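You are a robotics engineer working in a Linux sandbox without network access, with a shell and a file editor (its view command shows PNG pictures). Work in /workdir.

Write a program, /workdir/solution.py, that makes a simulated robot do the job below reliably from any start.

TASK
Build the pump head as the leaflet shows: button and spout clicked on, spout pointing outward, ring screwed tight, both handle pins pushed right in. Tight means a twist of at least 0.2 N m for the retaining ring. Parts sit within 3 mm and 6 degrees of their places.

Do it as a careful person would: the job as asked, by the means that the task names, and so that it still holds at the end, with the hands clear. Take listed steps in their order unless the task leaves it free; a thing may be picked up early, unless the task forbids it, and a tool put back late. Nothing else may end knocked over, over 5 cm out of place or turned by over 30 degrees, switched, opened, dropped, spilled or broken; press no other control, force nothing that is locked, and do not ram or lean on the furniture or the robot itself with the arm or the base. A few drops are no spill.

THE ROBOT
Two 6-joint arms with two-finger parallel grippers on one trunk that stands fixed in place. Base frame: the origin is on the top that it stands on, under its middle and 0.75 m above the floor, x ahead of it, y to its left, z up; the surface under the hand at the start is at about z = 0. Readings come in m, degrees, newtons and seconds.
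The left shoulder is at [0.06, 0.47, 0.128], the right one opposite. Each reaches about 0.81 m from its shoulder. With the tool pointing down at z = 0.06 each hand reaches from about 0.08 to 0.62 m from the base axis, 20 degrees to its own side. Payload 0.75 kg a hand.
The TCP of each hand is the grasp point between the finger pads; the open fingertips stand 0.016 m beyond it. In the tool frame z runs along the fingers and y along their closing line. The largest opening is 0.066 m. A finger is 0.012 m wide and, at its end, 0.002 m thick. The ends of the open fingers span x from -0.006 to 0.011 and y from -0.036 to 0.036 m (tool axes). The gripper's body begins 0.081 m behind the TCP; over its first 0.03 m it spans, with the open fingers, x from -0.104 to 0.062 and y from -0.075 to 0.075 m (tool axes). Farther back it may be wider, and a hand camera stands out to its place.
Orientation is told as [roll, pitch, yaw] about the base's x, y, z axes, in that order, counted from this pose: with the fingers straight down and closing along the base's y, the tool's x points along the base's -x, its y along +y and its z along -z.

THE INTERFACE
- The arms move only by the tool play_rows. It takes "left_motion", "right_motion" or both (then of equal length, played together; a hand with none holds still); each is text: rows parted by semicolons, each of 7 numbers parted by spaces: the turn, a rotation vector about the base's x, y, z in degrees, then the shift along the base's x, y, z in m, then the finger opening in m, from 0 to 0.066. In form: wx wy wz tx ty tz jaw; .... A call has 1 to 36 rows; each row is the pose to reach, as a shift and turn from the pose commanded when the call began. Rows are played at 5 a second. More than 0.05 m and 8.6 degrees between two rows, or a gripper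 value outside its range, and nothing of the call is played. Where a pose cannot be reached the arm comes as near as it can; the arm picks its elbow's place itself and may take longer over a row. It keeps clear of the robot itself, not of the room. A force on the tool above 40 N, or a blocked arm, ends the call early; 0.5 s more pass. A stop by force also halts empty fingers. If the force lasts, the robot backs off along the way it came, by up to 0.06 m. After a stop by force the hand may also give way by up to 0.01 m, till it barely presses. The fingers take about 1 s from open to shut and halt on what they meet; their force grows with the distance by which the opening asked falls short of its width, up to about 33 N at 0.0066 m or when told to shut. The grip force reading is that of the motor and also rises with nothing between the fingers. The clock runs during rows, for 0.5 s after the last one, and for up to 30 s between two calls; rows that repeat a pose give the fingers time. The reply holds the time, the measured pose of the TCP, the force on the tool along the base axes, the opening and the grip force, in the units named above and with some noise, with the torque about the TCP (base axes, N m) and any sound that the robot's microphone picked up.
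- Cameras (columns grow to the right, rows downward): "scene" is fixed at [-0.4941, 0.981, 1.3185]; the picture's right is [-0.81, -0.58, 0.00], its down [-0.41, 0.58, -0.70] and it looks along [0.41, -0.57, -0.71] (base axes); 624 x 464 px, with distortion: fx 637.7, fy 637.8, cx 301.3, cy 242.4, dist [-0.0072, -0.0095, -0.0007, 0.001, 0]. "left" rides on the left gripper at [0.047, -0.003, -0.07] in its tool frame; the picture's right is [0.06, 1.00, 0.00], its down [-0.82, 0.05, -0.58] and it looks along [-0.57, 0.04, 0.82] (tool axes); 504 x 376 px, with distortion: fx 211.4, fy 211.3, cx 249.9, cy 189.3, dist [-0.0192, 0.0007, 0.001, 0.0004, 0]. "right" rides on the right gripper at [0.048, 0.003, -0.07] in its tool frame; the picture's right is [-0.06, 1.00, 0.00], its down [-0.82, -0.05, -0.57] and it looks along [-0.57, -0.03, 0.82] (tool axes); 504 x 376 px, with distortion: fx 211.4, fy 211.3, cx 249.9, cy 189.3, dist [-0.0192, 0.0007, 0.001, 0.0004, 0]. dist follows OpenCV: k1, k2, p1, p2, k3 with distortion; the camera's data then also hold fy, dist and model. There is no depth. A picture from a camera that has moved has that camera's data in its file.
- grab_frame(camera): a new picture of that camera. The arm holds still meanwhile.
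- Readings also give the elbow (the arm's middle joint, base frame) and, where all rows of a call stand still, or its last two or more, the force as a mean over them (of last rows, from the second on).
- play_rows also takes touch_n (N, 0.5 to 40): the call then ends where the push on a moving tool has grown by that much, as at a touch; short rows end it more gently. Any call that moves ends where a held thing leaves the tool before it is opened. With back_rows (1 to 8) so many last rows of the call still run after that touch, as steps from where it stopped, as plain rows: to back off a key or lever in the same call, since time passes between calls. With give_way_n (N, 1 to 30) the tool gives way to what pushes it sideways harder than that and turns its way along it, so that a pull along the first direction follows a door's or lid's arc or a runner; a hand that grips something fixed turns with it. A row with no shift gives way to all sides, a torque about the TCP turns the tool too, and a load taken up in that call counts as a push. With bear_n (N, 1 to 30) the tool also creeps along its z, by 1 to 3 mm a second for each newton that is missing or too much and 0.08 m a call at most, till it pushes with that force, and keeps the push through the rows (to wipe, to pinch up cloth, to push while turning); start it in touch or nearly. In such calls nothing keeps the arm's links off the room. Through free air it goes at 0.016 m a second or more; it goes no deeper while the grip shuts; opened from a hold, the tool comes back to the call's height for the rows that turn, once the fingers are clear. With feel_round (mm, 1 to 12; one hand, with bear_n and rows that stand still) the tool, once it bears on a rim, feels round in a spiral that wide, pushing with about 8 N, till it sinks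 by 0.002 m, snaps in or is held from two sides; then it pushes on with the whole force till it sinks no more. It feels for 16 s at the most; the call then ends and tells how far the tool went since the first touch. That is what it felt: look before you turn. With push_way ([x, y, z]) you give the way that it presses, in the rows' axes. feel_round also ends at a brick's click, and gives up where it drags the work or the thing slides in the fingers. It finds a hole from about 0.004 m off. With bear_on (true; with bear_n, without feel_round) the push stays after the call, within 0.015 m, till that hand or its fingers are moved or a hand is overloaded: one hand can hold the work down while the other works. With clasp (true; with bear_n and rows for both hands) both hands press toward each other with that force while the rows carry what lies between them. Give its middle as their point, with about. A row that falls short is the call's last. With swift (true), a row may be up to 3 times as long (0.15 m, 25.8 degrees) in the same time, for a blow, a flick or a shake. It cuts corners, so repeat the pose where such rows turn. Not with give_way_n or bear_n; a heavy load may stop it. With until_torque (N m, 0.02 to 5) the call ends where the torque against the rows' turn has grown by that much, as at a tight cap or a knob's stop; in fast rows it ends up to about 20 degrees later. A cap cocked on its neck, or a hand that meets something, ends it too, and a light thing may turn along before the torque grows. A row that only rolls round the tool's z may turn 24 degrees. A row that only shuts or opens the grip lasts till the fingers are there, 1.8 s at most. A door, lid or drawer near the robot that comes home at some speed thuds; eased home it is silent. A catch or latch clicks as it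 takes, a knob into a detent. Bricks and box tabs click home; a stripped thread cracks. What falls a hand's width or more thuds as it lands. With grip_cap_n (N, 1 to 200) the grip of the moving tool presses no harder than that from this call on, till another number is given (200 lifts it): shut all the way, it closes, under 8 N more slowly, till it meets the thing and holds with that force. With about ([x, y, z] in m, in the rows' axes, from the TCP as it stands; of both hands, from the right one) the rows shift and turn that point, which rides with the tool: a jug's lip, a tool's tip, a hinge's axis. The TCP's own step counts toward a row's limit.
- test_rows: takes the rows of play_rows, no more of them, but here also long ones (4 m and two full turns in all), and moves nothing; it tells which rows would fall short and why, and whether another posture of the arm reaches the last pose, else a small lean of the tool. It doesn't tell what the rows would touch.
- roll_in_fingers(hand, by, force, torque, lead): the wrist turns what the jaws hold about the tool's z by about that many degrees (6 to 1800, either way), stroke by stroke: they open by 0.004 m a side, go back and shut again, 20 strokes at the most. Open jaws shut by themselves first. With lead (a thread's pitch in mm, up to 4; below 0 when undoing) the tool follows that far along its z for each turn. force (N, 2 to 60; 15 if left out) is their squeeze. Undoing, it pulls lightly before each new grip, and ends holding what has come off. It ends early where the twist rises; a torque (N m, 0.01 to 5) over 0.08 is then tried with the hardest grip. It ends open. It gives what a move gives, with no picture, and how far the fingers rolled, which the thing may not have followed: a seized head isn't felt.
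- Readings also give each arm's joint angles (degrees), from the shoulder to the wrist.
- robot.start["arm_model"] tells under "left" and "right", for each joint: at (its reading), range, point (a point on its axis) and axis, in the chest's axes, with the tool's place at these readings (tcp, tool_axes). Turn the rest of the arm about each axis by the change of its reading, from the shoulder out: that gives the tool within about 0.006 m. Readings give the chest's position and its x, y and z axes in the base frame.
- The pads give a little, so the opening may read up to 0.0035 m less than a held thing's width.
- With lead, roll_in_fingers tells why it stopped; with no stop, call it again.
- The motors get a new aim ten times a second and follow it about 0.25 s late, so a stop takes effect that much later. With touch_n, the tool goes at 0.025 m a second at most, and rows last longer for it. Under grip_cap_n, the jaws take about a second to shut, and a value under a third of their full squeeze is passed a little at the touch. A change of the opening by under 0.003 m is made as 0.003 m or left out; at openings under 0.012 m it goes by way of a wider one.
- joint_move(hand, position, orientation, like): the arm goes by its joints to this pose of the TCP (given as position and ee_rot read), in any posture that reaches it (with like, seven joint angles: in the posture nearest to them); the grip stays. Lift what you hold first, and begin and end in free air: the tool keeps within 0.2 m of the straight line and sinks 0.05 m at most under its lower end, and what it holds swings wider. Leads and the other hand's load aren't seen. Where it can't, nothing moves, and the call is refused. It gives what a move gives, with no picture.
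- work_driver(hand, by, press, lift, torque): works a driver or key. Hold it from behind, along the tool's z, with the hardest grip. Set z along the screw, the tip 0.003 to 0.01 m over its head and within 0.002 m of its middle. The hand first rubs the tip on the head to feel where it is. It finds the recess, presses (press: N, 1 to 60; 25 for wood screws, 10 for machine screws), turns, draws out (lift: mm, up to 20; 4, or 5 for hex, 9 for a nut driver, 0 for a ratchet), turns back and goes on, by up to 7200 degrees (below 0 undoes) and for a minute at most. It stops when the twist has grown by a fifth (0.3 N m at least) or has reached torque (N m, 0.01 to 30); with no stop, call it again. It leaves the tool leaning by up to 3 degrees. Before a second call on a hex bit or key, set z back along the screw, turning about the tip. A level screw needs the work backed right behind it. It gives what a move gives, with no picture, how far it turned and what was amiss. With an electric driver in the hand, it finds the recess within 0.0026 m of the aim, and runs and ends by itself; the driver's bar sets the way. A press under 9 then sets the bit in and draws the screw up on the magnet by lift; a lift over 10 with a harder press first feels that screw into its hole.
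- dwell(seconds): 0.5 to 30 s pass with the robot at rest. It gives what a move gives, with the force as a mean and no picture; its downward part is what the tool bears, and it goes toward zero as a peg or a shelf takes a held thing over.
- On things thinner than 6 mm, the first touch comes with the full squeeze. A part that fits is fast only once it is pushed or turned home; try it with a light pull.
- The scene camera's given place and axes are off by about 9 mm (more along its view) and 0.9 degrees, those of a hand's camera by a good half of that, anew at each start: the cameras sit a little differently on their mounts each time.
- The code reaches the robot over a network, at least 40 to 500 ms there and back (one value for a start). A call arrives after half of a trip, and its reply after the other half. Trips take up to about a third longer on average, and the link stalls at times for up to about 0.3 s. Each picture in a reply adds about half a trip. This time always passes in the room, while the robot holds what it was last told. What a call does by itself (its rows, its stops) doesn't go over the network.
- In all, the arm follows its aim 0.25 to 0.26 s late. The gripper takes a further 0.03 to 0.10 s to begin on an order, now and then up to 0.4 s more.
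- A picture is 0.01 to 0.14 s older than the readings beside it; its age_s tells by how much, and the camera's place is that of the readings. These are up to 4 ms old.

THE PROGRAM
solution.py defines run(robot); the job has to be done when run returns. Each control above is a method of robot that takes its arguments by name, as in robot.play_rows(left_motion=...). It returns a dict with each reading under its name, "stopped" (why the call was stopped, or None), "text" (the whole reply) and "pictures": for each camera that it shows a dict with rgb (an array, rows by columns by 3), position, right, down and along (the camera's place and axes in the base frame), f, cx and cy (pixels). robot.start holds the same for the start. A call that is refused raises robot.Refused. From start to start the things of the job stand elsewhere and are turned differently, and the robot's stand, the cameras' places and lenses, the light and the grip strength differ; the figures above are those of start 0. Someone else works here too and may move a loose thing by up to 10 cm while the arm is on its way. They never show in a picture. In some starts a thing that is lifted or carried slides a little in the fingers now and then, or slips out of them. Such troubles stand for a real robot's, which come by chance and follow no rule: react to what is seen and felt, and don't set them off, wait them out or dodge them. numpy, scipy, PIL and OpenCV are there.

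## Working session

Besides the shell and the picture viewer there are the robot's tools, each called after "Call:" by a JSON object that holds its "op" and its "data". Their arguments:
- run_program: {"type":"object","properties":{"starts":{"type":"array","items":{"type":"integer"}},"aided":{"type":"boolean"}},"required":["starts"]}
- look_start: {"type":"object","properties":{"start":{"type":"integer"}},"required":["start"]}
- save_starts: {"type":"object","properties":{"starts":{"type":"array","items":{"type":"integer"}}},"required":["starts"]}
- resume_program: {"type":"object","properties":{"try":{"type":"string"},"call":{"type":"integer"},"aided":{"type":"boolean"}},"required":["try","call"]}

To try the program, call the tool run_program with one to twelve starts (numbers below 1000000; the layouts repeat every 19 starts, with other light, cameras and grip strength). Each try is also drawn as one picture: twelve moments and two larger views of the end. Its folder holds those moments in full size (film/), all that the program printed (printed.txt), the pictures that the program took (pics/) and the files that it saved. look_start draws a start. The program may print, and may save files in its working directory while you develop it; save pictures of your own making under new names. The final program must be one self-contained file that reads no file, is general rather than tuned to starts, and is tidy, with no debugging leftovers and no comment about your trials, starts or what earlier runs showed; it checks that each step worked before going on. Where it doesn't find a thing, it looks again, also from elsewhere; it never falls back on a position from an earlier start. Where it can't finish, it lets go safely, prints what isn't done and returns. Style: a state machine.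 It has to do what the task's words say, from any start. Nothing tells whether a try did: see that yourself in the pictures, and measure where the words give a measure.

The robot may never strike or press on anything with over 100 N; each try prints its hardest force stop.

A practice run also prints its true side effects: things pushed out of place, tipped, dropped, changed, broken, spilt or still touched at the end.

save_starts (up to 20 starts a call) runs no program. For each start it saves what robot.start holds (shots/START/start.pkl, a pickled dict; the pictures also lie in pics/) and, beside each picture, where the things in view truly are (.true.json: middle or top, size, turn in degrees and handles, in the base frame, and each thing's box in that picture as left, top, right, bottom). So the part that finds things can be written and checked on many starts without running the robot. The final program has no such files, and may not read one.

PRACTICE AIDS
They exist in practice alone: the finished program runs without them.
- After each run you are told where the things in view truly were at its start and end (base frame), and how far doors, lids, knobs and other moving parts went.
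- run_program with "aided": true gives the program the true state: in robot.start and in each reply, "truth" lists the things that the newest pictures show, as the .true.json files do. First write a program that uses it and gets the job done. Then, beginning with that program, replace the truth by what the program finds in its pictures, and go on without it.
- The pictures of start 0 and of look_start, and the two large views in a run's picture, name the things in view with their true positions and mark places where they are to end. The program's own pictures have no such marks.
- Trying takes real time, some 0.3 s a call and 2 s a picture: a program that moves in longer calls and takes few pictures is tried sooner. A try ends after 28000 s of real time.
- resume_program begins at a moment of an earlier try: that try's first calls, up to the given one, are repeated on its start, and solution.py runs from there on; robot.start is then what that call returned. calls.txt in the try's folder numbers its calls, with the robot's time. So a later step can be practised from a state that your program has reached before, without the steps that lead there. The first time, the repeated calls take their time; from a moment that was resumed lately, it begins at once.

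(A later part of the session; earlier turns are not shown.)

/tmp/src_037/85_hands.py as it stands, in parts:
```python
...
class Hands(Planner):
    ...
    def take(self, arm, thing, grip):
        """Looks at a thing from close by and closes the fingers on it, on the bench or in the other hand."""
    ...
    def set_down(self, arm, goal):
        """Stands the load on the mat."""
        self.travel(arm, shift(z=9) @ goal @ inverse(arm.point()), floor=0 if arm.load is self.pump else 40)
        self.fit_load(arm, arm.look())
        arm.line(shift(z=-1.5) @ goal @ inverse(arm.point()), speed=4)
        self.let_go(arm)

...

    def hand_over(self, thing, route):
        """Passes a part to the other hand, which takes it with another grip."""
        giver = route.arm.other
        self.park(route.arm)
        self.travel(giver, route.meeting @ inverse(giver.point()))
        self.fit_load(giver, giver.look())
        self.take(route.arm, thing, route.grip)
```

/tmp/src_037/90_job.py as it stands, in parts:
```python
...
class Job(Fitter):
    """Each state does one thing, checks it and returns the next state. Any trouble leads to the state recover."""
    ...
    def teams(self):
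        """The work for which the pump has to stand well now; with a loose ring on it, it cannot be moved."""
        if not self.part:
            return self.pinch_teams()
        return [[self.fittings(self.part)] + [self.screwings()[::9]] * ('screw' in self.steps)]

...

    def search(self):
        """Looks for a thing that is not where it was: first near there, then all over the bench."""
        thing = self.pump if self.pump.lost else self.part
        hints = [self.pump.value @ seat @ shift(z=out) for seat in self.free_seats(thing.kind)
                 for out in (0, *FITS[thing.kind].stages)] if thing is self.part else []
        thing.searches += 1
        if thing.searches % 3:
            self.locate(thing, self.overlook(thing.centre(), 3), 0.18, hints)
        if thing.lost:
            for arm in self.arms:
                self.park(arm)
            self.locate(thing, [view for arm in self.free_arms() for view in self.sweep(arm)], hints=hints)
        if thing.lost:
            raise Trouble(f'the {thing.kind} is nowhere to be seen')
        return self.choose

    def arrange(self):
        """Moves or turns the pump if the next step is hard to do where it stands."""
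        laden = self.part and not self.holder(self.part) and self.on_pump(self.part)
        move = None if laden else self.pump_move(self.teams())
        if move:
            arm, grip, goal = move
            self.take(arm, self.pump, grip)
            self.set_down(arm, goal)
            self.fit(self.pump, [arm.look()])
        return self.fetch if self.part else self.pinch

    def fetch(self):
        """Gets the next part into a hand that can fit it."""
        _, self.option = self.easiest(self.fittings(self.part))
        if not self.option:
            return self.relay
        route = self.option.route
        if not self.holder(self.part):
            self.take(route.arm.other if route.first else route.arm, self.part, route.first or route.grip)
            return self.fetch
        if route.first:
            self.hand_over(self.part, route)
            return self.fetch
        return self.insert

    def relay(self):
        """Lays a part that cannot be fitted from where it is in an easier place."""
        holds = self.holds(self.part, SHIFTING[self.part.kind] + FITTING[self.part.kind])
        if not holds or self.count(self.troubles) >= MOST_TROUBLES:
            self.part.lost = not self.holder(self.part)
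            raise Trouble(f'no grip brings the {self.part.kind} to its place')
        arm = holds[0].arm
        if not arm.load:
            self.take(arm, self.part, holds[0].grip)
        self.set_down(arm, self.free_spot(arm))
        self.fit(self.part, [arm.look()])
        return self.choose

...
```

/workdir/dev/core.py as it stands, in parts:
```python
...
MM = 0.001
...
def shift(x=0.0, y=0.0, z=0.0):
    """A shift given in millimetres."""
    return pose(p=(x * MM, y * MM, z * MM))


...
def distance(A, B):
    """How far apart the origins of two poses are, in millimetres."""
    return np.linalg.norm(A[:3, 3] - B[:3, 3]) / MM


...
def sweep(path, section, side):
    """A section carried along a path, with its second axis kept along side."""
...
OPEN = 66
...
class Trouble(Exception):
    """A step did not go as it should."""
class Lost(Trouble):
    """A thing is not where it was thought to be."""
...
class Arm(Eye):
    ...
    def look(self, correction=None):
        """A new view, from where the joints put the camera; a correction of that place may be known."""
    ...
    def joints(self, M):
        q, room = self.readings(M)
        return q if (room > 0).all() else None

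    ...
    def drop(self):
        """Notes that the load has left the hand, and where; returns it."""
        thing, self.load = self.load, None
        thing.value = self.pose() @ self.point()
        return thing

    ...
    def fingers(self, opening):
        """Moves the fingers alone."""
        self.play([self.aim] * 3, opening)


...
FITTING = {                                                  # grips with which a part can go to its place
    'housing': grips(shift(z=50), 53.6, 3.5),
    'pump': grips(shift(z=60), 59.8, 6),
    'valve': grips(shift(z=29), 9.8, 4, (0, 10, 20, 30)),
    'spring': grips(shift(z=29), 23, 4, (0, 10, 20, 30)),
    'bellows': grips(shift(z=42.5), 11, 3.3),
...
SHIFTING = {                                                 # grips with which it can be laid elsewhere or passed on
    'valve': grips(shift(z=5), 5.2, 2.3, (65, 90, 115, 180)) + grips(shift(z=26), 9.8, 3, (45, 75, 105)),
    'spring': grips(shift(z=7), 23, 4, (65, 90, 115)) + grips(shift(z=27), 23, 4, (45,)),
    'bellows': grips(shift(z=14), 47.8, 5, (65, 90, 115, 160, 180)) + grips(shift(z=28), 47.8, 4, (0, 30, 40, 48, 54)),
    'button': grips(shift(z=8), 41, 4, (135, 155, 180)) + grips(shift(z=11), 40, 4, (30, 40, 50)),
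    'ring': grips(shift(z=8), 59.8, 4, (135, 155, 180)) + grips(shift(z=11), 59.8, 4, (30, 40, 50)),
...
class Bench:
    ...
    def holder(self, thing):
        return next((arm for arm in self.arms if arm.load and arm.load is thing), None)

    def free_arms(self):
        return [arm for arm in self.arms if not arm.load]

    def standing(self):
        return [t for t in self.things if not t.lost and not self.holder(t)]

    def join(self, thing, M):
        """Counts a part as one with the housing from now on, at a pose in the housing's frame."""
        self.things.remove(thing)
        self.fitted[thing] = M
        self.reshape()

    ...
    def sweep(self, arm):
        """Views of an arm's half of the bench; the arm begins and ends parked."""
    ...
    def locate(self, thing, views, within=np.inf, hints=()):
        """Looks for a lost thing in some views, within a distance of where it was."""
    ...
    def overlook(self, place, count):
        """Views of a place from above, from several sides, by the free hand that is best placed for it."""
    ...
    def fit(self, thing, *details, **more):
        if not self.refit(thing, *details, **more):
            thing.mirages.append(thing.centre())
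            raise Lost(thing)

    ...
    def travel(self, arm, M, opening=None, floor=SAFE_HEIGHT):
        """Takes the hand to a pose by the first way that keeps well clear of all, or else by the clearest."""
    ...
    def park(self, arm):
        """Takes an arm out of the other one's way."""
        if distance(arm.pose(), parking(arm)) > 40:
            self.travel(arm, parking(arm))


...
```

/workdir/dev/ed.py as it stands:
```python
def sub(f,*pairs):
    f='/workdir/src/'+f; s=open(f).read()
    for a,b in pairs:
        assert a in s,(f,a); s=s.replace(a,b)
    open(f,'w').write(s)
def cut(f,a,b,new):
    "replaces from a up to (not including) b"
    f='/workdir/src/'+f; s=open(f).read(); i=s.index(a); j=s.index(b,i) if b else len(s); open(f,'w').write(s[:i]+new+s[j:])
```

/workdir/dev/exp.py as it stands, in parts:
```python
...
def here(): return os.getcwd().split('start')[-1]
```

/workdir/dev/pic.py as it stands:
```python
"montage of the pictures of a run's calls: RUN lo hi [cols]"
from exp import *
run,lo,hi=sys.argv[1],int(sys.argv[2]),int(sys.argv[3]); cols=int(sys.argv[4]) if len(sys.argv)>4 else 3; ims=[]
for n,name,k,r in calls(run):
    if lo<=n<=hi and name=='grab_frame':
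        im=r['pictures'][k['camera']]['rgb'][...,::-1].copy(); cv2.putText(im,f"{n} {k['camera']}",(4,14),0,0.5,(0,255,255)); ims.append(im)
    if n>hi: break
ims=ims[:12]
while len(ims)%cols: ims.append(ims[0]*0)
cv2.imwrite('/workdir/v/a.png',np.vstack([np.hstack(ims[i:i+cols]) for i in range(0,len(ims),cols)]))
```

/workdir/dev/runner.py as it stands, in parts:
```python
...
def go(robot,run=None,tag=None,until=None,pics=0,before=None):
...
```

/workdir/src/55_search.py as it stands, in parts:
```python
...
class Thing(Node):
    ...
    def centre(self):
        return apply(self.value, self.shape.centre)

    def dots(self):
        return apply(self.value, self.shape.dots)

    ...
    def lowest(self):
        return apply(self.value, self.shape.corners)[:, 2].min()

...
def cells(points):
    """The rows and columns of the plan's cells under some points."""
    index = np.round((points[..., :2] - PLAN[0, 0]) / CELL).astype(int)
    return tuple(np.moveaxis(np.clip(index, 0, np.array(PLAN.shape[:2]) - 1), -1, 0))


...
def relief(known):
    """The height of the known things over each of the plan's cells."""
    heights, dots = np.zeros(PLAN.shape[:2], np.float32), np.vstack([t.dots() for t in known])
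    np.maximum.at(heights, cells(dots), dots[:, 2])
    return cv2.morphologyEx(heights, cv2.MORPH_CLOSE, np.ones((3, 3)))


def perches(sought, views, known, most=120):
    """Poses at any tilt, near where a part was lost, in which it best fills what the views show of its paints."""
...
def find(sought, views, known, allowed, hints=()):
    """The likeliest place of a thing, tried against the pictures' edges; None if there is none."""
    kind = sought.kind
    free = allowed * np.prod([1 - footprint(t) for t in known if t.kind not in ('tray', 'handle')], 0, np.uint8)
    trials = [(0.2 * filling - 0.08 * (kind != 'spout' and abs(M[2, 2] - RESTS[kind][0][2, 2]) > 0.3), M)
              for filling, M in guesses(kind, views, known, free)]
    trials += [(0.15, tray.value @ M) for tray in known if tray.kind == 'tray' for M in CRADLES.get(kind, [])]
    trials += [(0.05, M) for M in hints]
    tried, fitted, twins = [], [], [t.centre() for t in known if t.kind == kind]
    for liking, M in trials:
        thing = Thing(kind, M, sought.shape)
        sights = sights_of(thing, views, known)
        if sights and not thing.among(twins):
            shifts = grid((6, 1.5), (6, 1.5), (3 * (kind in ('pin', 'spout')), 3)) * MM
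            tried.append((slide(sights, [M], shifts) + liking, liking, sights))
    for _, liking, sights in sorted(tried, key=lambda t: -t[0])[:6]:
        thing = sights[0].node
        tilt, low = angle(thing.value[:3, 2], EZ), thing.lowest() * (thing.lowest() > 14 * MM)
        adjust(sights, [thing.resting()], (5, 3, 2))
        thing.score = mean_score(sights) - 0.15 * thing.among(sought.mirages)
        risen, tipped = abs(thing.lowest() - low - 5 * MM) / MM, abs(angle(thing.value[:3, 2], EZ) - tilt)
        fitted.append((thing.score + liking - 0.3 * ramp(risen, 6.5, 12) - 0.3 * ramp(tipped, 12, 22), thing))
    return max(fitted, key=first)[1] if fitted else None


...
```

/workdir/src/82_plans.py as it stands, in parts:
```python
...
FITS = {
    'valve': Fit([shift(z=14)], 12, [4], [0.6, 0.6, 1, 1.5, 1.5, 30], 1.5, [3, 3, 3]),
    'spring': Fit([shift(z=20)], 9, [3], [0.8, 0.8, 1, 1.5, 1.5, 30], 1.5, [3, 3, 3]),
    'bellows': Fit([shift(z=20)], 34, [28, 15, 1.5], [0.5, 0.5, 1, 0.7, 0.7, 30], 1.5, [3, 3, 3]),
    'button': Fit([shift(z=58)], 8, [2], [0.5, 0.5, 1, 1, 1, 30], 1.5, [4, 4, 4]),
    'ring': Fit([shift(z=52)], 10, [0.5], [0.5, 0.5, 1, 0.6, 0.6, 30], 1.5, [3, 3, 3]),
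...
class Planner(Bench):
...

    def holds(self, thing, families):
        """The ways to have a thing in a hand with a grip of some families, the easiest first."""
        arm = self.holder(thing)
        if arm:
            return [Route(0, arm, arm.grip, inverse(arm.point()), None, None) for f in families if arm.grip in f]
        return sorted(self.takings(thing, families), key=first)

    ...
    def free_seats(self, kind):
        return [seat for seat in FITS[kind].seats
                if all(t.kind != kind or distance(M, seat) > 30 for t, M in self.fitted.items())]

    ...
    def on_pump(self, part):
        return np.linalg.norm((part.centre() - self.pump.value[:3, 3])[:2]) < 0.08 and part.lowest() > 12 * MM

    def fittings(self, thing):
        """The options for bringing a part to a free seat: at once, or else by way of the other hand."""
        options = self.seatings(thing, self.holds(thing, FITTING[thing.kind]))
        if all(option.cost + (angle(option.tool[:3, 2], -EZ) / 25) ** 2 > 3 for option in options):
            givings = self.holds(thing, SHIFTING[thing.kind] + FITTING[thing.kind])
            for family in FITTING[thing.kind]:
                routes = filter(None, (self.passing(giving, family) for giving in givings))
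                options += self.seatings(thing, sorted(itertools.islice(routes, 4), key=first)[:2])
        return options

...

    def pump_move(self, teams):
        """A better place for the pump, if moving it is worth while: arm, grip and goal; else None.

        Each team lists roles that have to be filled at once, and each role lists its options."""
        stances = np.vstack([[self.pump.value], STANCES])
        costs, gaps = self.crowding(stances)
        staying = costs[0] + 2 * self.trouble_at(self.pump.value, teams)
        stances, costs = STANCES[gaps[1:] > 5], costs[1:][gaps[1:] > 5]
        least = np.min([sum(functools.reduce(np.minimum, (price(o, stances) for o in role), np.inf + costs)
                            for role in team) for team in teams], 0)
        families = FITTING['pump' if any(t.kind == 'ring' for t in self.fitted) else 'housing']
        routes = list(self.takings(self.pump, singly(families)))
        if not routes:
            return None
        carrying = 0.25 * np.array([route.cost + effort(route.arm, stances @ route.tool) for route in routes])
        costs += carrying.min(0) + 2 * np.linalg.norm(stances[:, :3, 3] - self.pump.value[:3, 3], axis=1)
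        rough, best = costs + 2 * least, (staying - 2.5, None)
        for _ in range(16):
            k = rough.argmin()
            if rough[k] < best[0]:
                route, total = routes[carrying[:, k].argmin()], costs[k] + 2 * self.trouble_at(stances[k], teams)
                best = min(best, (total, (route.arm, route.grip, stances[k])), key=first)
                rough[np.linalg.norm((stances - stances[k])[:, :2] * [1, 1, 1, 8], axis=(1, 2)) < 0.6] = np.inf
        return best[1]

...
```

View /workdir/v/a.png

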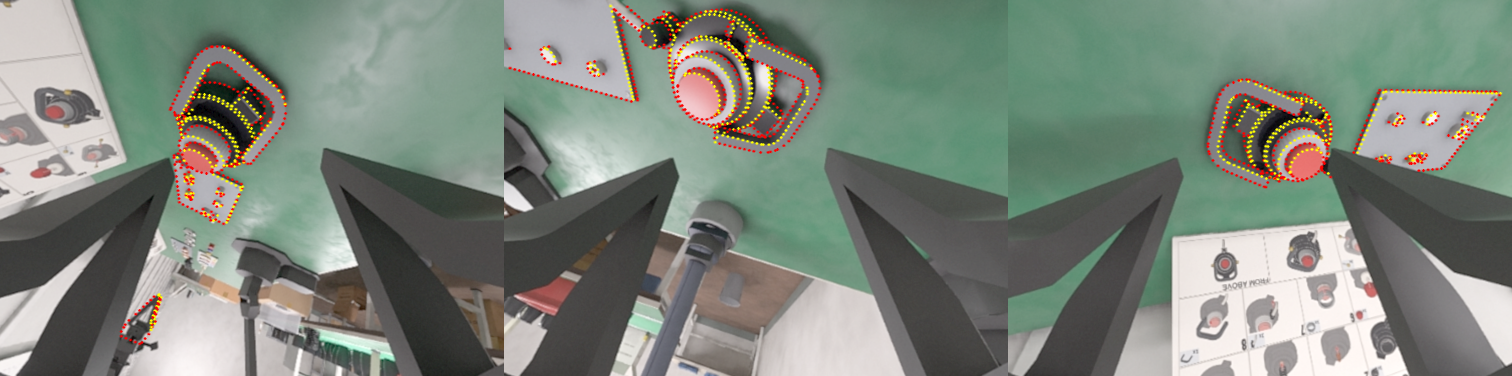

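```bash
cd /workdir/dev; export OMP_NUM_THREADS=1 OPENBLAS_NUM_THREADS=1; PYTHONPATH=. python3 - <<'E'
from ed import *
cut('90_job.py','    def search(self):','    def fetch(self):','''    def search(self):
        """Looks for a thing that is not where it was: first near there, then all over the bench."""
        thing, hints = self.pump if self.pump.lost else self.part, []
        if thing is self.part:
            hints = [(0.05, self.pump.value @ seat @ shift(z=out))
                     for seat in self.free_seats(thing.kind) for out in (0, *FITS[thing.kind].stages)]
        thing.searches += 1
        if thing.searches % 3:
            views = self.overlook(thing.centre(), 3)
            if thing is self.part:
                self.fit(self.pump, views)
                hints += [(-0.05, M) for M in perches(thing, views, self.standing())]
            self.locate(thing, views, 0.18, hints)
        if thing.lost:
            for arm in self.arms:
                self.park(arm)
            self.locate(thing, [view for arm in self.free_arms() for view in self.sweep(arm)], hints=hints)
        if thing.lost:
            raise Trouble(f'the {thing.kind} is nowhere to be seen')
        return self.choose

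    def arrange(self):
        """Moves or turns the pump if the next step is hard to do where it stands, or if it bars the way to the part."""
        loose = self.part and not self.holder(self.part)
        if loose and distance(self.part.value, self.pump.value) < 130 and not self.holds(self.part):
            self.part.lost = bool(self.shift_pump([[]], np.inf))
            if self.part.lost:
                return self.choose
        elif not (loose and self.on_pump(self.part)):
            self.shift_pump(self.teams())
        return self.fetch if self.part else self.pinch

''')
sub('90_job.py',("self.holds(self.part, SHIFTING[self.part.kind] + FITTING[self.part.kind])","self.holds(self.part)"))
sub('85_hands.py',('''    def hand_over(self''','''    def shift_pump(self, teams, urge=0):
        """Stands the pump in a better place if that is worth while; returns whether it did."""
        move = self.pump_move(teams, urge)
        if move:
            arm, grip, goal = move
            self.take(arm, self.pump, grip)
            self.set_down(arm, goal)
            self.fit(self.pump, [arm.look()])
        return move is not None

    def hand_over(self'''))
sub('90_job.py',("bool(self.shift_pump([[]], np.inf))","self.shift_pump([[]], np.inf)"))
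sub('82_plans.py',("def pump_move(self, teams):","def pump_move(self, teams, urge):"),
("staying = costs[0] + 2 *","staying = urge + costs[0] + 2 *"),
('''    def holds(self, thing, families):
        """The ways to have a thing in a hand with a grip of some families, the easiest first."""
        arm = self.holder(thing)
''','''    def holds(self, thing, families=()):
        """The ways to have a part in a hand with a grip of some families, or with any; the easiest first."""
        arm, families = self.holder(thing), families or SHIFTING[thing.kind] + FITTING[thing.kind]
'''),
("self.holds(thing, SHIFTING[thing.kind] + FITTING[thing.kind])","self.holds(thing)"),
('''        return np.linalg.norm((part.centre() - self.pump.value[:3, 3])[:2]) < 0.08 and part.lowest() > 12 * MM
''','''        under = relief([self.pump])[cells(part.dots())]
        return np.any((under > 0) & (part.dots()[:, 2] > 18 * MM))
'''))
sub('55_search.py',("    trials += [(0.05, M) for M in hints]\n","    trials += hints\n"),
('''"""The likeliest place of a thing, tried against the pictures' edges; None if there is none."""''','''"""The likeliest place of a thing, tried against the pictures' edges; None if there is none.

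    Hints are further poses to try, each with a liking for it."""'''))
E
cd ..; python3 build.py; cat >> dev/runner.py <<'E'
def dropping(plan,seed=0):
    "dev hook: lets each listed kind fall once near the pump; plan = {kind: (least, most) mm from the place over its seat}"
    rng=np.random.default_rng(seed); real=Job.insert; plan=dict(plan)
    def insert(self):
        k=self.part.kind
        if k not in plan: return real(self)
        r=rng.uniform(*plan.pop(k)); a=rng.uniform(0,2*np.pi); arm=self.option.arm; self.park(arm.other)
        for _ in range(8):
            M=shift(r*np.cos(a),r*np.sin(a))@self.pump.value@self.option.above; a+=0.8
            if arm.joints(M) is not None: break
        self.travel(arm,M); t=arm.drop(); arm.fingers(OPEN); print('DROP',k,round(r),file=open('drops.txt','a'))
        raise Lost(t)
    Job.insert=insert
E
cat > solution.py <<'E'
import os,sys; sys.path.insert(0,'/workdir/dev')
from runner import *
def run(robot):
    s=int(here()); kinds=['valve','spring','bellows','button','ring','spout','handle','pin']
    first=[0,0,1,2,2,3,4,5,5,6][s%10]
    plan={k:((30,60) if k in('valve','spring') else (5,50)) for k in kinds[first:]}
    dropping(plan,s); go(robot)
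E
cp -r src /tmp/src_038; rm -rf runs/033_* runs/034_*/pics
```

```text
(no output)
```

Call:
{"op": "run_program", "data": {"starts": [40,41,42,43,44,45,46,47,48,49], "aided": true}}

```text
start 40: the program ran to its end; ended at 949 s after 500 calls; force stops 0; side effects: none; picture: runs/038_start40/film.png
truly, at the start (base frame, m): pump housing middle [0.272, 0.025, 0.027], turned 107.0 degrees; air valve middle [0.453, -0.009, 0.017], turned 157.0 degrees; pump spring middle [0.405, -0.001, 0.017], turned -123.0 degrees; pump bellows middle [0.451, -0.103, 0.023], turned -85.0 degrees; carrying handle middle [0.326, -0.176, 0.008], turned -87.0 degrees; handle pin middle [0.366, 0.246, 0.016], turned 93.0 degrees; handle pin middle [0.366, 0.171, 0.016], turned 93.0 degrees; pump button middle [0.125, -0.08, 0.009], turned 162.0 degrees; retaining ring middle [0.301, -0.355, 0.01], turned 133.0 degrees; pouring spout middle [0.316, 0.365, 0.007], turned -5.0 degrees; leaflet middle [0.611, 0.04, 0.133], turned -90.0 degrees
truly, at the end (base frame, m): pump housing middle [0.272, 0.026, 0.027], turned 107.0 degrees; pump bellows middle [0.272, 0.025, 0.043], turned -108.0 degrees; carrying handle middle [0.326, -0.176, 0.008], turned -87.0 degrees; handle pin middle [0.366, 0.246, 0.016], turned 93.0 degrees; handle pin middle [0.366, 0.171, 0.016], turned 93.0 degrees; pump button middle [0.209, 0.165, 0.009], turned 5.0 degrees; retaining ring middle [0.301, -0.355, 0.01], turned 133.0 degrees; pouring spout middle [0.316, 0.365, 0.007], turned -5.0 degrees; bezel ring middle [0.369, 0.59, 0.006], turned -90.0 degrees; push button middle [0.274, 0.636, 0.008], turned -90.0 degrees; bezel ring middle [0.369, 0.675, 0.006], turned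 -90.0 degrees
insert: the valve is not where it was
insert: the spring is not where it was
fetch: the spring is not where it was
insert: the bellows is not where it was
insert: the button is not where it was
fetch: the fingers closed to 46.1 mm on the button
fetch: the fingers closed to 45.4 mm on the button
fetch: the fingers closed to 44.3 mm on the button
fetch: the fingers closed to 44.6 mm on the button
fetch: the fingers closed to 44.3 mm on the button
fetch: the fingers closed to 44.3 mm on the button
fetch: the fingers closed to 44.3 mm on the button
fetch: the fingers closed to 45.0 mm on the button
Not done: the button is not fitted; the ring is not fitted; the ring is not tight; the spout is not fitted; the handle is not fitted; the pin is not fitted; the pin is not fitted; the pins are not pushed right in

start 41: the program ran to its end; ended at 1078 s after 534 calls; force stops 0; side effects: pump button is still touched; picture: runs/038_start41/film.png
truly, at the start (base frame, m): pump housing middle [0.169, 0.063, 0.027], turned 122.0 degrees; air valve middle [0.341, 0.024, 0.017], turned -144.0 degrees; pump spring middle [0.37, 0.257, 0.017], turned -140.0 degrees; pump bellows middle [0.254, -0.103, 0.023], turned 100.0 degrees; carrying handle middle [0.379, -0.249, 0.008], turned -139.0 degrees; handle pin middle [0.266, 0.296, 0.016], turned 93.0 degrees; handle pin middle [0.266, 0.221, 0.016], turned 93.0 degrees; pump button middle [0.091, -0.08, 0.009], turned -75.0 degrees; retaining ring middle [0.122, -0.277, 0.01], turned 13.0 degrees; pouring spout middle [0.224, 0.348, 0.024], turned -101.0 degrees; leaflet middle [0.527, 0.06, 0.133], turned -89.0 degrees
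truly, at the end (base frame, m): pump housing middle [0.232, 0.041, 0.027], turned 151.0 degrees; pump bellows middle [0.232, 0.041, 0.043], turned 97.0 degrees; carrying handle middle [0.379, -0.249, 0.008], turned -139.0 degrees; handle pin middle [0.266, 0.296, 0.016], turned 93.0 degrees; handle pin middle [0.266, 0.221, 0.016], turned 93.0 degrees; pump button middle [0.165, 0.005, 0.025], turned -93.0 degrees; retaining ring middle [0.122, -0.277, 0.01], turned 13.0 degrees; pouring spout middle [0.224, 0.348, 0.024], turned -101.0 degrees; leaflet middle [0.527, 0.06, 0.133], turned -89.0 degrees
insert: the valve is not where it was
insert: the spring is not where it was
insert: the bellows is not where it was
fetch: the bellows is not where it was
fetch: the bellows is not where it was
insert: the button is not where it was
relay: the right arm cannot reach there
relay: the right arm finds no clear way
relay: the right arm finds no clear way
relay: no grip brings the button to its place
finish: the right arm cannot reach there
Not done: the button is not fitted; the ring is not fitted; the ring is not tight; the spout is not fitted; the handle is not fitted; the pin is not fitted; the pin is not fitted; the pins are not pushed right in

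start 42: the program ran to its end; ended at 972 s after 484 calls; force stops 0; side effects: none; picture: runs/038_start42/film.png
truly, at the start (base frame, m): pump housing middle [0.251, 0.019, 0.027], turned -162.0 degrees; air valve middle [0.448, 0.151, 0.017], turned 93.0 degrees; pump spring middle [0.443, 0.255, 0.017], turned -100.0 degrees; pump bellows middle [0.189, -0.279, 0.023], turned 105.0 degrees; carrying handle middle [0.376, -0.186, 0.008], turned 180.0 degrees; handle pin middle [0.366, 0.246, 0.016], turned 93.0 degrees; handle pin middle [0.366, 0.171, 0.016], turned 93.0 degrees; pump button middle [0.148, -0.152, 0.009], turned 45.0 degrees; retaining ring middle [0.289, -0.298, 0.01], turned 61.0 degrees; pouring spout middle [0.224, 0.321, 0.007], turned 3.0 degrees; leaflet middle [0.607, -0.027, 0.133], turned -93.0 degrees
truly, at the end (base frame, m): pump housing middle [0.251, 0.019, 0.027], turned -162.0 degrees; air valve middle [0.252, 0.018, 0.031], turned -162.0 degrees; pump spring middle [0.171, 0.006, 0.011], turned -72.0 degrees; pump bellows middle [0.189, -0.279, 0.023], turned 105.0 degrees; carrying handle middle [0.376, -0.186, 0.008], turned 180.0 degrees; handle pin middle [0.366, 0.246, 0.016], turned 93.0 degrees; handle pin middle [0.366, 0.171, 0.016], turned 93.0 degrees; pump button middle [0.148, -0.152, 0.009], turned 45.0 degrees; retaining ring middle [0.289, -0.298, 0.01], turned 61.0 degrees; pouring spout middle [0.224, 0.321, 0.007], turned 3.0 degrees; bezel ring middle [0.369, 0.59, 0.006], turned -90.0 degrees; push button middle [0.274, 0.636, 0.008], turned -90.0 degrees; bezel ring middle [0.369, 0.675, 0.006], turned -90.0 degrees
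insert: the spring is not where it was
fetch: the spring is not where it was
fetch: the spring is not where it was
search: the spring is nowhere to be seen
search: the spring is nowhere to be seen
fetch: the spring is not where it was
search: the spring is nowhere to be seen
fetch: the spring is not where it was
search: the spring is nowhere to be seen
Not done: the spring is not fitted; the bellows is not fitted; the button is not fitted; the ring is not fitted; the ring is not tight; the spout is not fitted; the handle is not fitted; the pin is not fitted; the pin is not fitted; the pins are not pushed right in

start 43: the program ran to its end; ended at 1158 s after 569 calls; force stops 0; side effects: none; picture: runs/038_start43/film.png
truly, at the start (base frame, m): pump housing middle [0.292, 0.025, 0.027], turned -88.0 degrees; air valve middle [0.31, 0.197, 0.025], turned 168.0 degrees; pump spring middle [0.461, 0.116, 0.017], turned -16.0 degrees; pump bellows middle [0.088, -0.059, 0.023], turned -172.0 degrees; carrying handle middle [0.437, -0.142, 0.008], turned -163.0 degrees; handle pin middle [0.366, 0.296, 0.016], turned 93.0 degrees; handle pin middle [0.366, 0.221, 0.016], turned 93.0 degrees; pump button middle [0.291, -0.125, 0.009], turned 19.0 degrees; retaining ring middle [0.286, -0.253, 0.01], turned -111.0 degrees; pouring spout middle [0.325, 0.393, 0.012], turned 41.0 degrees; leaflet middle [0.613, 0.156, 0.133], turned -85.0 degrees
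truly, at the end (base frame, m): pump housing middle [0.292, 0.025, 0.027], turned -88.0 degrees; air valve middle [0.293, 0.024, 0.031], turned 62.0 degrees; pump spring middle [0.293, 0.024, 0.037], turned 46.0 degrees; pump bellows middle [0.493, 0.074, 0.024], turned 116.0 degrees; carrying handle middle [0.437, -0.142, 0.008], turned -163.0 degrees; handle pin middle [0.366, 0.296, 0.016], turned 93.0 degrees; handle pin middle [0.366, 0.221, 0.016], turned 93.0 degrees; pump button middle [0.291, -0.125, 0.009], turned 19.0 degrees; retaining ring middle [0.286, -0.253, 0.01], turned -111.0 degrees; pouring spout middle [0.325, 0.393, 0.012], turned 41.0 degrees; bezel ring middle [0.369, 0.64, 0.006], turned -90.0 degrees; push button middle [0.274, 0.686, 0.008], turned -90.0 degrees; bezel ring middle [0.369, 0.725, 0.006], turned -90.0 degrees; leaflet middle [0.613, 0.156, 0.133], turned -85.0 degrees
insert: the bellows is not where it was
fetch: the bellows is not where it was
search: the bellows is nowhere to be seen
check: the bellows is not where it was
search: the bellows is nowhere to be seen
fetch: the bellows is not where it was
fetch: the bellows is not where it was
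check: the bellows is not where it was
Not done: the bellows is not fitted; the button is not fitted; the ring is not fitted; the ring is not tight; the spout is not fitted; the handle is not fitted; the pin is not fitted; the pin is not fitted; the pins are not pushed right in

start 44: the program ran to its end; ended at 908 s after 441 calls; force stops 0; side effects: none; picture: runs/038_start44/film.png
truly, at the start (base frame, m): pump housing middle [0.376, 0.036, 0.027], turned -5.0 degrees; air valve middle [0.111, 0.112, 0.017], turned -156.0 degrees; pump spring middle [0.3, 0.281, 0.025], turned 97.0 degrees; pump bellows middle [0.164, 0.023, 0.023], turned 50.0 degrees; carrying handle middle [0.376, -0.203, 0.008], turned -15.0 degrees; handle pin middle [0.366, 0.246, 0.016], turned 93.0 degrees; handle pin middle [0.366, 0.171, 0.016], turned 93.0 degrees; pump button middle [0.129, -0.142, 0.009], turned -94.0 degrees; retaining ring middle [0.452, -0.371, 0.01], turned -126.0 degrees; pouring spout middle [0.302, 0.347, 0.012], turned 119.0 degrees; leaflet middle [0.605, 0.008, 0.133], turned -93.0 degrees
truly, at the end (base frame, m): pump housing middle [0.376, 0.036, 0.027], turned -5.0 degrees; pump bellows middle [0.376, 0.036, 0.043], turned -166.0 degrees; carrying handle middle [0.376, -0.203, 0.008], turned -15.0 degrees; handle pin middle [0.366, 0.246, 0.016], turned 93.0 degrees; pump button middle [0.42, 0.125, 0.009], turned -1.0 degrees; retaining ring middle [0.452, -0.371, 0.01], turned -126.0 degrees; pouring spout middle [0.302, 0.347, 0.012], turned 119.0 degrees; bezel ring middle [0.369, 0.59, 0.006], turned -90.0 degrees; push button middle [0.274, 0.636, 0.008], turned -90.0 degrees; bezel ring middle [0.369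, 0.675, 0.006], turned -90.0 degrees
insert: the bellows is not where it was
insert: the bellows is not where it was
insert: the button is not where it was
fetch: the fingers closed to 45.4 mm on the button
fetch: the fingers closed to 44.6 mm on the button
fetch: the fingers closed to 43.2 mm on the button
fetch: the fingers closed to 43.2 mm on the button
fetch: the fingers closed to 44.3 mm on the button
fetch: the fingers closed to 44.3 mm on the button
fetch: the fingers closed to 43.2 mm on the button
fetch: the fingers closed to 43.2 mm on the button
Not done: the button is not fitted; the ring is not fitted; the ring is not tight; the spout is not fitted; the handle is not fitted; the pin is not fitted; the pin is not fitted; the pins are not pushed right in

start 45: the program ran to its end; ended at 718 s after 404 calls; force stops 0; side effects: none; picture: runs/038_start45/film.png
truly, at the start (base frame, m): pump housing middle [0.102, -0.154, 0.027], turned 111.0 degrees; air valve middle [0.377, -0.177, 0.017], turned 158.0 degrees; pump spring middle [0.152, 0.081, 0.017], turned -98.0 degrees; pump bellows middle [0.308, -0.487, 0.023], turned -149.0 degrees; carrying handle middle [0.421, -0.294, 0.008], turned 85.0 degrees; handle pin middle [0.366, 0.046, 0.016], turned 93.0 degrees; handle pin middle [0.366, -0.029, 0.016], turned 93.0 degrees; pump button middle [0.303, -0.314, 0.009], turned 144.0 degrees; retaining ring middle [0.216, -0.47, 0.01], turned 77.0 degrees; pouring spout middle [0.328, 0.144, 0.012], turned 39.0 degrees; bezel ring middle [0.369, 0.475, 0.006], turned -90.0 degrees; bezel ring middle [0.369, 0.39, 0.006], turned -90.0 degrees; push button middle [0.274, 0.436, 0.008], turned -90.0 degrees; leaflet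 middle [0.623, 0.75, 0.133], turned -90.0 degrees
truly, at the end (base frame, m): pump housing middle [0.197, -0.099, 0.027], turned 30.0 degrees; pump bellows middle [0.196, -0.098, 0.043], turned 138.0 degrees; carrying handle middle [0.421, -0.294, 0.008], turned 85.0 degrees; handle pin middle [0.366, 0.046, 0.016], turned 93.0 degrees; handle pin middle [0.366, -0.029, 0.016], turned 93.0 degrees; pump button middle [0.061, -0.12, 0.009], turned -107.0 degrees; retaining ring middle [0.216, -0.47, 0.01], turned 77.0 degrees; pouring spout middle [0.328, 0.144, 0.012], turned 39.0 degrees; push button middle [0.274, 0.436, 0.008], turned -90.0 degrees; bezel ring middle [0.369, 0.475, 0.006], turned -90.0 degrees; bezel ring middle [0.369, 0.39, 0.006], turned -90.0 degrees
insert: the button is not where it was
fetch: the fingers closed to 45.8 mm on the button
fetch: the fingers closed to 45.6 mm on the button
fetch: the fingers closed to 45.7 mm on the button
fetch: the fingers closed to 45.7 mm on the button
fetch: the fingers closed to 45.6 mm on the button
fetch: the fingers closed to 44.8 mm on the button
fetch: the fingers closed to 45.8 mm on the button
fetch: the fingers closed to 46.0 mm on the button
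Not done: the button is not fitted; the ring is not fitted; the ring is not tight; the spout is not fitted; the handle is not fitted; the pin is not fitted; the pin is not fitted; the pins are not pushed right in

start 46: the program ran to its end; ended at 2078 s after 921 calls; force stops 0; side effects: none; picture: runs/038_start46/film.png
truly, at the start (base frame, m): pump housing middle [0.174, -0.013, 0.027], turned -75.0 degrees; air valve middle [0.321, -0.116, 0.017], turned -165.0 degrees; pump spring middle [0.267, 0.091, 0.017], turned -73.0 degrees; pump bellows middle [0.353, 0.015, 0.023], turned -76.0 degrees; carrying handle middle [0.363, -0.315, 0.008], turned 34.0 degrees; handle pin middle [0.266, 0.246, 0.016], turned 93.0 degrees; handle pin middle [0.266, 0.171, 0.016], turned 93.0 degrees; pump button middle [0.25, -0.155, 0.009], turned 173.0 degrees; retaining ring middle [0.209, -0.311, 0.01], turned 26.0 degrees; pouring spout middle [0.182, 0.279, 0.015], turned 151.0 degrees; leaflet middle [0.521, 0.03, 0.133], turned -92.0 degrees
truly, at the end (base frame, m): pump housing middle [0.247, -0.02, 0.027], turned -90.0 degrees; carrying handle middle [0.28, -0.019, 0.036], turned -90.0 degrees; handle pin middle [0.247, 0.028, 0.035], turned 96.0 degrees; handle pin middle [0.247, -0.067, 0.035], turned 5.0 degrees; pump button middle [0.248, -0.019, 0.067], turned -79.0 degrees; retaining ring middle [0.247, -0.02, 0.056], turned -172.0 degrees; pouring spout middle [0.162, -0.02, 0.037], turned -90.0 degrees
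fetch: the spring is not where it was
insert: the ring is not where it was
insert: the spout is not where it was
insert: the handle is not where it was
insert: the pin is not where it was
fetch: the fingers closed to 0.0 mm on the pin
The pump head is built.

start 47: the program ran to its end; ended at 2414 s after 1241 calls; force stops 0; side effects: none; picture: runs/038_start47/film.png
truly, at the start (base frame, m): pump housing middle [0.177, -0.059, 0.027], turned -173.0 degrees; air valve middle [0.357, -0.01, 0.017], turned 129.0 degrees; pump spring middle [0.131, 0.054, 0.017], turned -16.0 degrees; pump bellows middle [0.013, -0.114, 0.023], turned -140.0 degrees; carrying handle middle [0.081, 0.17, 0.008], turned -117.0 degrees; handle pin middle [0.084, -0.296, 0.016], turned -87.0 degrees; handle pin middle [0.084, -0.221, 0.016], turned -87.0 degrees; retaining ring middle [0.183, 0.303, 0.01], turned 17.0 degrees; pouring spout middle [0.224, -0.313, 0.007], turned -91.0 degrees
truly, at the end (base frame, m): pump housing middle [0.25, -0.004, 0.027], turned -90.0 degrees; carrying handle middle [0.283, -0.004, 0.036], turned -90.0 degrees; handle pin middle [0.25, -0.051, 0.035], turned -180.0 degrees; handle pin middle [0.251, 0.044, 0.035], turned -2.0 degrees; pump button middle [0.25, -0.004, 0.067], turned 50.0 degrees; retaining ring middle [0.25, -0.004, 0.056], turned 49.0 degrees; pouring spout middle [0.165, -0.005, 0.037], turned -85.0 degrees; push button middle [0.176, -0.686, 0.008], turned 90.0 degrees; bezel ring middle [0.081, -0.64, 0.006], turned 90.0 degrees; bezel ring middle [0.081, -0.725, 0.006], turned 90.0 degrees
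relay: the bellows is not where it was
fetch: the fingers closed to 16.3 mm on the spout
insert: the spout is not where it was
fetch: the spout is not where it was
fetch: the spout is not where it was
fetch: the spout is not where it was
check: the spout is not where it was
search: the housing is not where it was
insert: the handle is not where it was
insert: the pin is not where it was
relay: no grip brings the pin to its place
The pump head is built.

start 48: the program ran to its end; ended at 1171 s after 608 calls; force stops 0; side effects: none; picture: runs/038_start48/film.png
truly, at the start (base frame, m): pump housing middle [0.188, 0.054, 0.027], turned -115.0 degrees; air valve middle [0.386, 0.086, 0.017], turned -131.0 degrees; pump spring middle [0.315, 0.077, 0.017], turned 114.0 degrees; pump bellows middle [0.354, -0.077, 0.023], turned 27.0 degrees; carrying handle middle [0.446, -0.249, 0.008], turned -111.0 degrees; handle pin middle [0.316, 0.296, 0.016], turned 93.0 degrees; handle pin middle [0.316, 0.221, 0.016], turned 93.0 degrees; pump button middle [0.183, -0.138, 0.009], turned 160.0 degrees; retaining ring middle [0.262, -0.362, 0.01], turned 68.0 degrees; pouring spout middle [0.246, 0.35, 0.028], turned -90.0 degrees; leaflet middle [0.557, 0.164, 0.133], turned -84.0 degrees
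truly, at the end (base frame, m): pump housing middle [0.25, -0.001, 0.027], turned 59.0 degrees; carrying handle middle [0.446, -0.249, 0.008], turned -111.0 degrees; handle pin middle [0.316, 0.296, 0.016], turned 93.0 degrees; handle pin middle [0.316, 0.221, 0.016], turned 93.0 degrees; pouring spout middle [0.425, 0.22, 0.016], turned -40.0 degrees; bezel ring middle [0.319, 0.64, 0.006], turned -90.0 degrees; push button middle [0.224, 0.686, 0.008], turned -90.0 degrees; bezel ring middle [0.319, 0.725, 0.006], turned -90.0 degrees; leaflet middle [0.557, 0.164, 0.133], turned -84.0 degrees
insert: the spout is not where it was
fetch: the spout is not where it was
relay: there is no room for this grip on the spout
relay: the spout is not where it was
search: the spout is nowhere to be seen
relay: no grip brings the spout to its place
search: the spout is nowhere to be seen
Not done: the spout is not fitted; the handle is not fitted; the pin is not fitted; the pin is not fitted; the pins are not pushed right in

start 49: the program ran to its end; ended at 1592 s after 778 calls; force stops 0; side effects: none; picture: runs/038_start49/film.png
truly, at the start (base frame, m): pump housing middle [0.274, 0.076, 0.027], turned -8.0 degrees; air valve middle [0.414, 0.157, 0.017], turned 23.0 degrees; pump spring middle [0.423, 0.256, 0.017], turned 21.0 degrees; pump bellows middle [0.292, -0.104, 0.023], turned 163.0 degrees; carrying handle middle [0.371, -0.233, 0.008], turned 5.0 degrees; handle pin middle [0.316, 0.296, 0.016], turned 93.0 degrees; handle pin middle [0.316, 0.221, 0.016], turned 93.0 degrees; pump button middle [0.153, -0.019, 0.009], turned -3.0 degrees; retaining ring middle [0.111, -0.215, 0.01], turned -166.0 degrees; pouring spout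 middle [0.164, 0.327, 0.007], turned -130.0 degrees; leaflet middle [0.563, 0.018, 0.133], turned -90.0 degrees; bezel ring middle [0.319, 0.64, 0.006], turned -90.0 degrees
truly, at the end (base frame, m): pump housing middle [0.245, -0.002, 0.027], turned -90.0 degrees; carrying handle middle [0.279, -0.002, 0.036], turned -90.0 degrees; handle pin middle [0.246, 0.046, 0.035], turned 94.0 degrees; handle pin middle [0.245, -0.049, 0.035], turned 102.0 degrees; pump button middle [0.245, -0.002, 0.067], turned 56.0 degrees; retaining ring middle [0.246, -0.002, 0.056], turned 156.0 degrees; pouring spout middle [0.161, -0.002, 0.037], turned -89.0 degrees; bezel ring middle [0.319, 0.64, 0.006], turned -90.0 degrees; push button middle [0.224, 0.686, 0.008], turned -90.0 degrees; bezel ring middle [0.319, 0.725, 0.006], turned -90.0 degrees
relay: no grip brings the spout to its place
insert: the handle is not where it was
insert: the pin is not where it was
The pump head is built.
```

```bash
cd /workdir; cat > dev/ll.py <<'E'
"locate/fit/take lines of a run for one kind: RUN kind [most]"
import sys,re
run,kind=sys.argv[1:3]; most=int(sys.argv[3]) if len(sys.argv)>3 else 12; skip=int(sys.argv[4]) if len(sys.argv)>4 else 0; out=[]; tag=''; on=False
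for l in open(f'/workdir/runs/{run}/log.txt'):
    if l.startswith('=='): tag=l.split()[1]+l.split()[4][:3]; continue
    on=on or l.startswith(('insert: the '+kind,'fetch: the '+kind,'relay: '))
    if on and kind in l and l.startswith('   ') and not l.strip().startswith('watch') and 'take !!' not in l:
        out.append(tag+' '+re.sub(r'\.(?=[ \]])','',re.sub(' +',' ',l.strip().replace(kind,'').replace('the  is not where it was','').replace('lost ','')))[:125])
print('\n'.join(out[skip:skip+most]))
E
python3 dev/ll.py 038_start42 spring 9; echo; python3 dev/ll.py 038_start43 bellows 8; echo; python3 dev/ll.py 038_start48 spout 9; ls runs/038_start{42,43,48} | grep lost | tr '\n' ' '
```

```text
105sea locate False sc 0.32 at [304 223 27] z [ 0 -0 1] true (171 6 11 y-72 t90)
117fet fit !! sc [0.24] paint 0.95 at [304 223 27] yaw 0 true (171 6 11 y-72 t90)
122sea locate True sc 0.27 at [304 223 27] z [ 0 -0 1] true (171 6 11 y-72 t90)
122sea locate False sc 0.34 at [367 576 17] z [-0 0 1] true (171 6 11 y-72 t90)
181fet fit !! sc [0.33] paint 0.90 at [367 576 17] yaw 1 true (171 6 11 y-72 t90)
186sea locate True sc 0.24 at [367 576 17] z [-0 0 1] true (171 6 11 y-72 t90)
236sea locate True sc 0.31 at [367 576 17] z [-0 0 1] true (171 6 11 y-72 t90)
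236sea locate True sc 0.20 at [367 576 17] z [-0 0 1] true (171 6 11 y-72 t90)
296sea locate True sc 0.27 at [367 576 17] z [-0 0 1] true (171 6 11 y-72 t90)

170sea locate False sc 0.45 at [286 26 39] z [-0 -0 1] true (493 74 24 y116 t90)
185fet fit !! sc [0.51] paint 0.13 at [286 26 39] yaw -177 true (493 74 24 y116 t90)
191sea locate True sc 0.15 at [286 26 39] z [-0 -0 1] true (493 74 24 y116 t90)
191sea locate True sc 0.28 at [286 26 39] z [-0 -0 1] true (493 74 24 y116 t90)
255sea locate False sc 0.44 at [289 27 37] z [0 0 1] true (493 74 24 y116 t90)
301che measure !! off [ 1 -1.2 -2.3 -0.6 -0.2 0.1] sc [0.6 0.3] paint 0.22 true (493 74 24 y116 t90) | (292 25 27 y-88 t0)
311sea locate True sc 0.27 at [287 31 40] z [0.01 0 1 ] true (493 74 24 y116 t90)
311sea locate True sc 0.30 at [287 31 40] z [0.01 0 1 ] true (493 74 24 y116 t90)

382sea locate False sc 0.35 at [220 175 13] z [-0.04 -1 -0.01] true (425 220 16 y-40 t174)
408fet fit !! sc [0.15] paint 0.07 at [220 175 13] yaw -2 true (425 220 16 y-40 t174)
414sea locate True sc 0.21 at [220 175 13] z [-0.04 -1 -0.01] true (425 220 16 y-40 t174)
414sea locate False sc 0.32 at [432 218 7] z [-0.86 0.5 0.04] true (425 220 16 y-40 t174)
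473rel fit sc [0.36] paint 0.72 at [430 211 6] yaw 57 true (425 220 16 y-40 t174)
473rel fit sc [0.39 0.35] paint 0.69 at [430 211 5] yaw 52 true (425 220 16 y-40 t174)
480rel fit !! sc [0.26] paint 0.67 at [430 211 5] yaw 52 true (425 220 16 y-40 t174)
485sea locate True sc 0.20 at [430 211 5] z [-0.78 0.61 0.12] true (425 220 16 y-40 t174)
535sea locate False sc 0.49 at [425 222 16] z [-0.03 -0.02 -1 ] true (425 220 16 y-40 t174)
lost0120_spring.png lost0184_spring.png lost0357_spring.png lost0423_spring.png lost0189_bellows.png lost0439_bellows.png lost0494_bellows.png lost0412_spout.png lost0483_spout.png 
```

```bash
cd /workdir/dev; python3 pic.py 038_start42 105 117; cp ../v/a.png ../v/b1.png;  python3 pic.py 038_start43 170 185; cp ../v/a.png ../v/b2.png; python3 pic.py 038_start48 535 560;  cp ../v/a.png ../v/b3.png; python3 - <<'E'
import cv2,numpy as np
cv2.imwrite('/workdir/v/a.png',np.vstack([cv2.imread(f'/workdir/v/b{i}.png')[:300] for i in(1,2,3)]))
E
```

```text
(no output)
```

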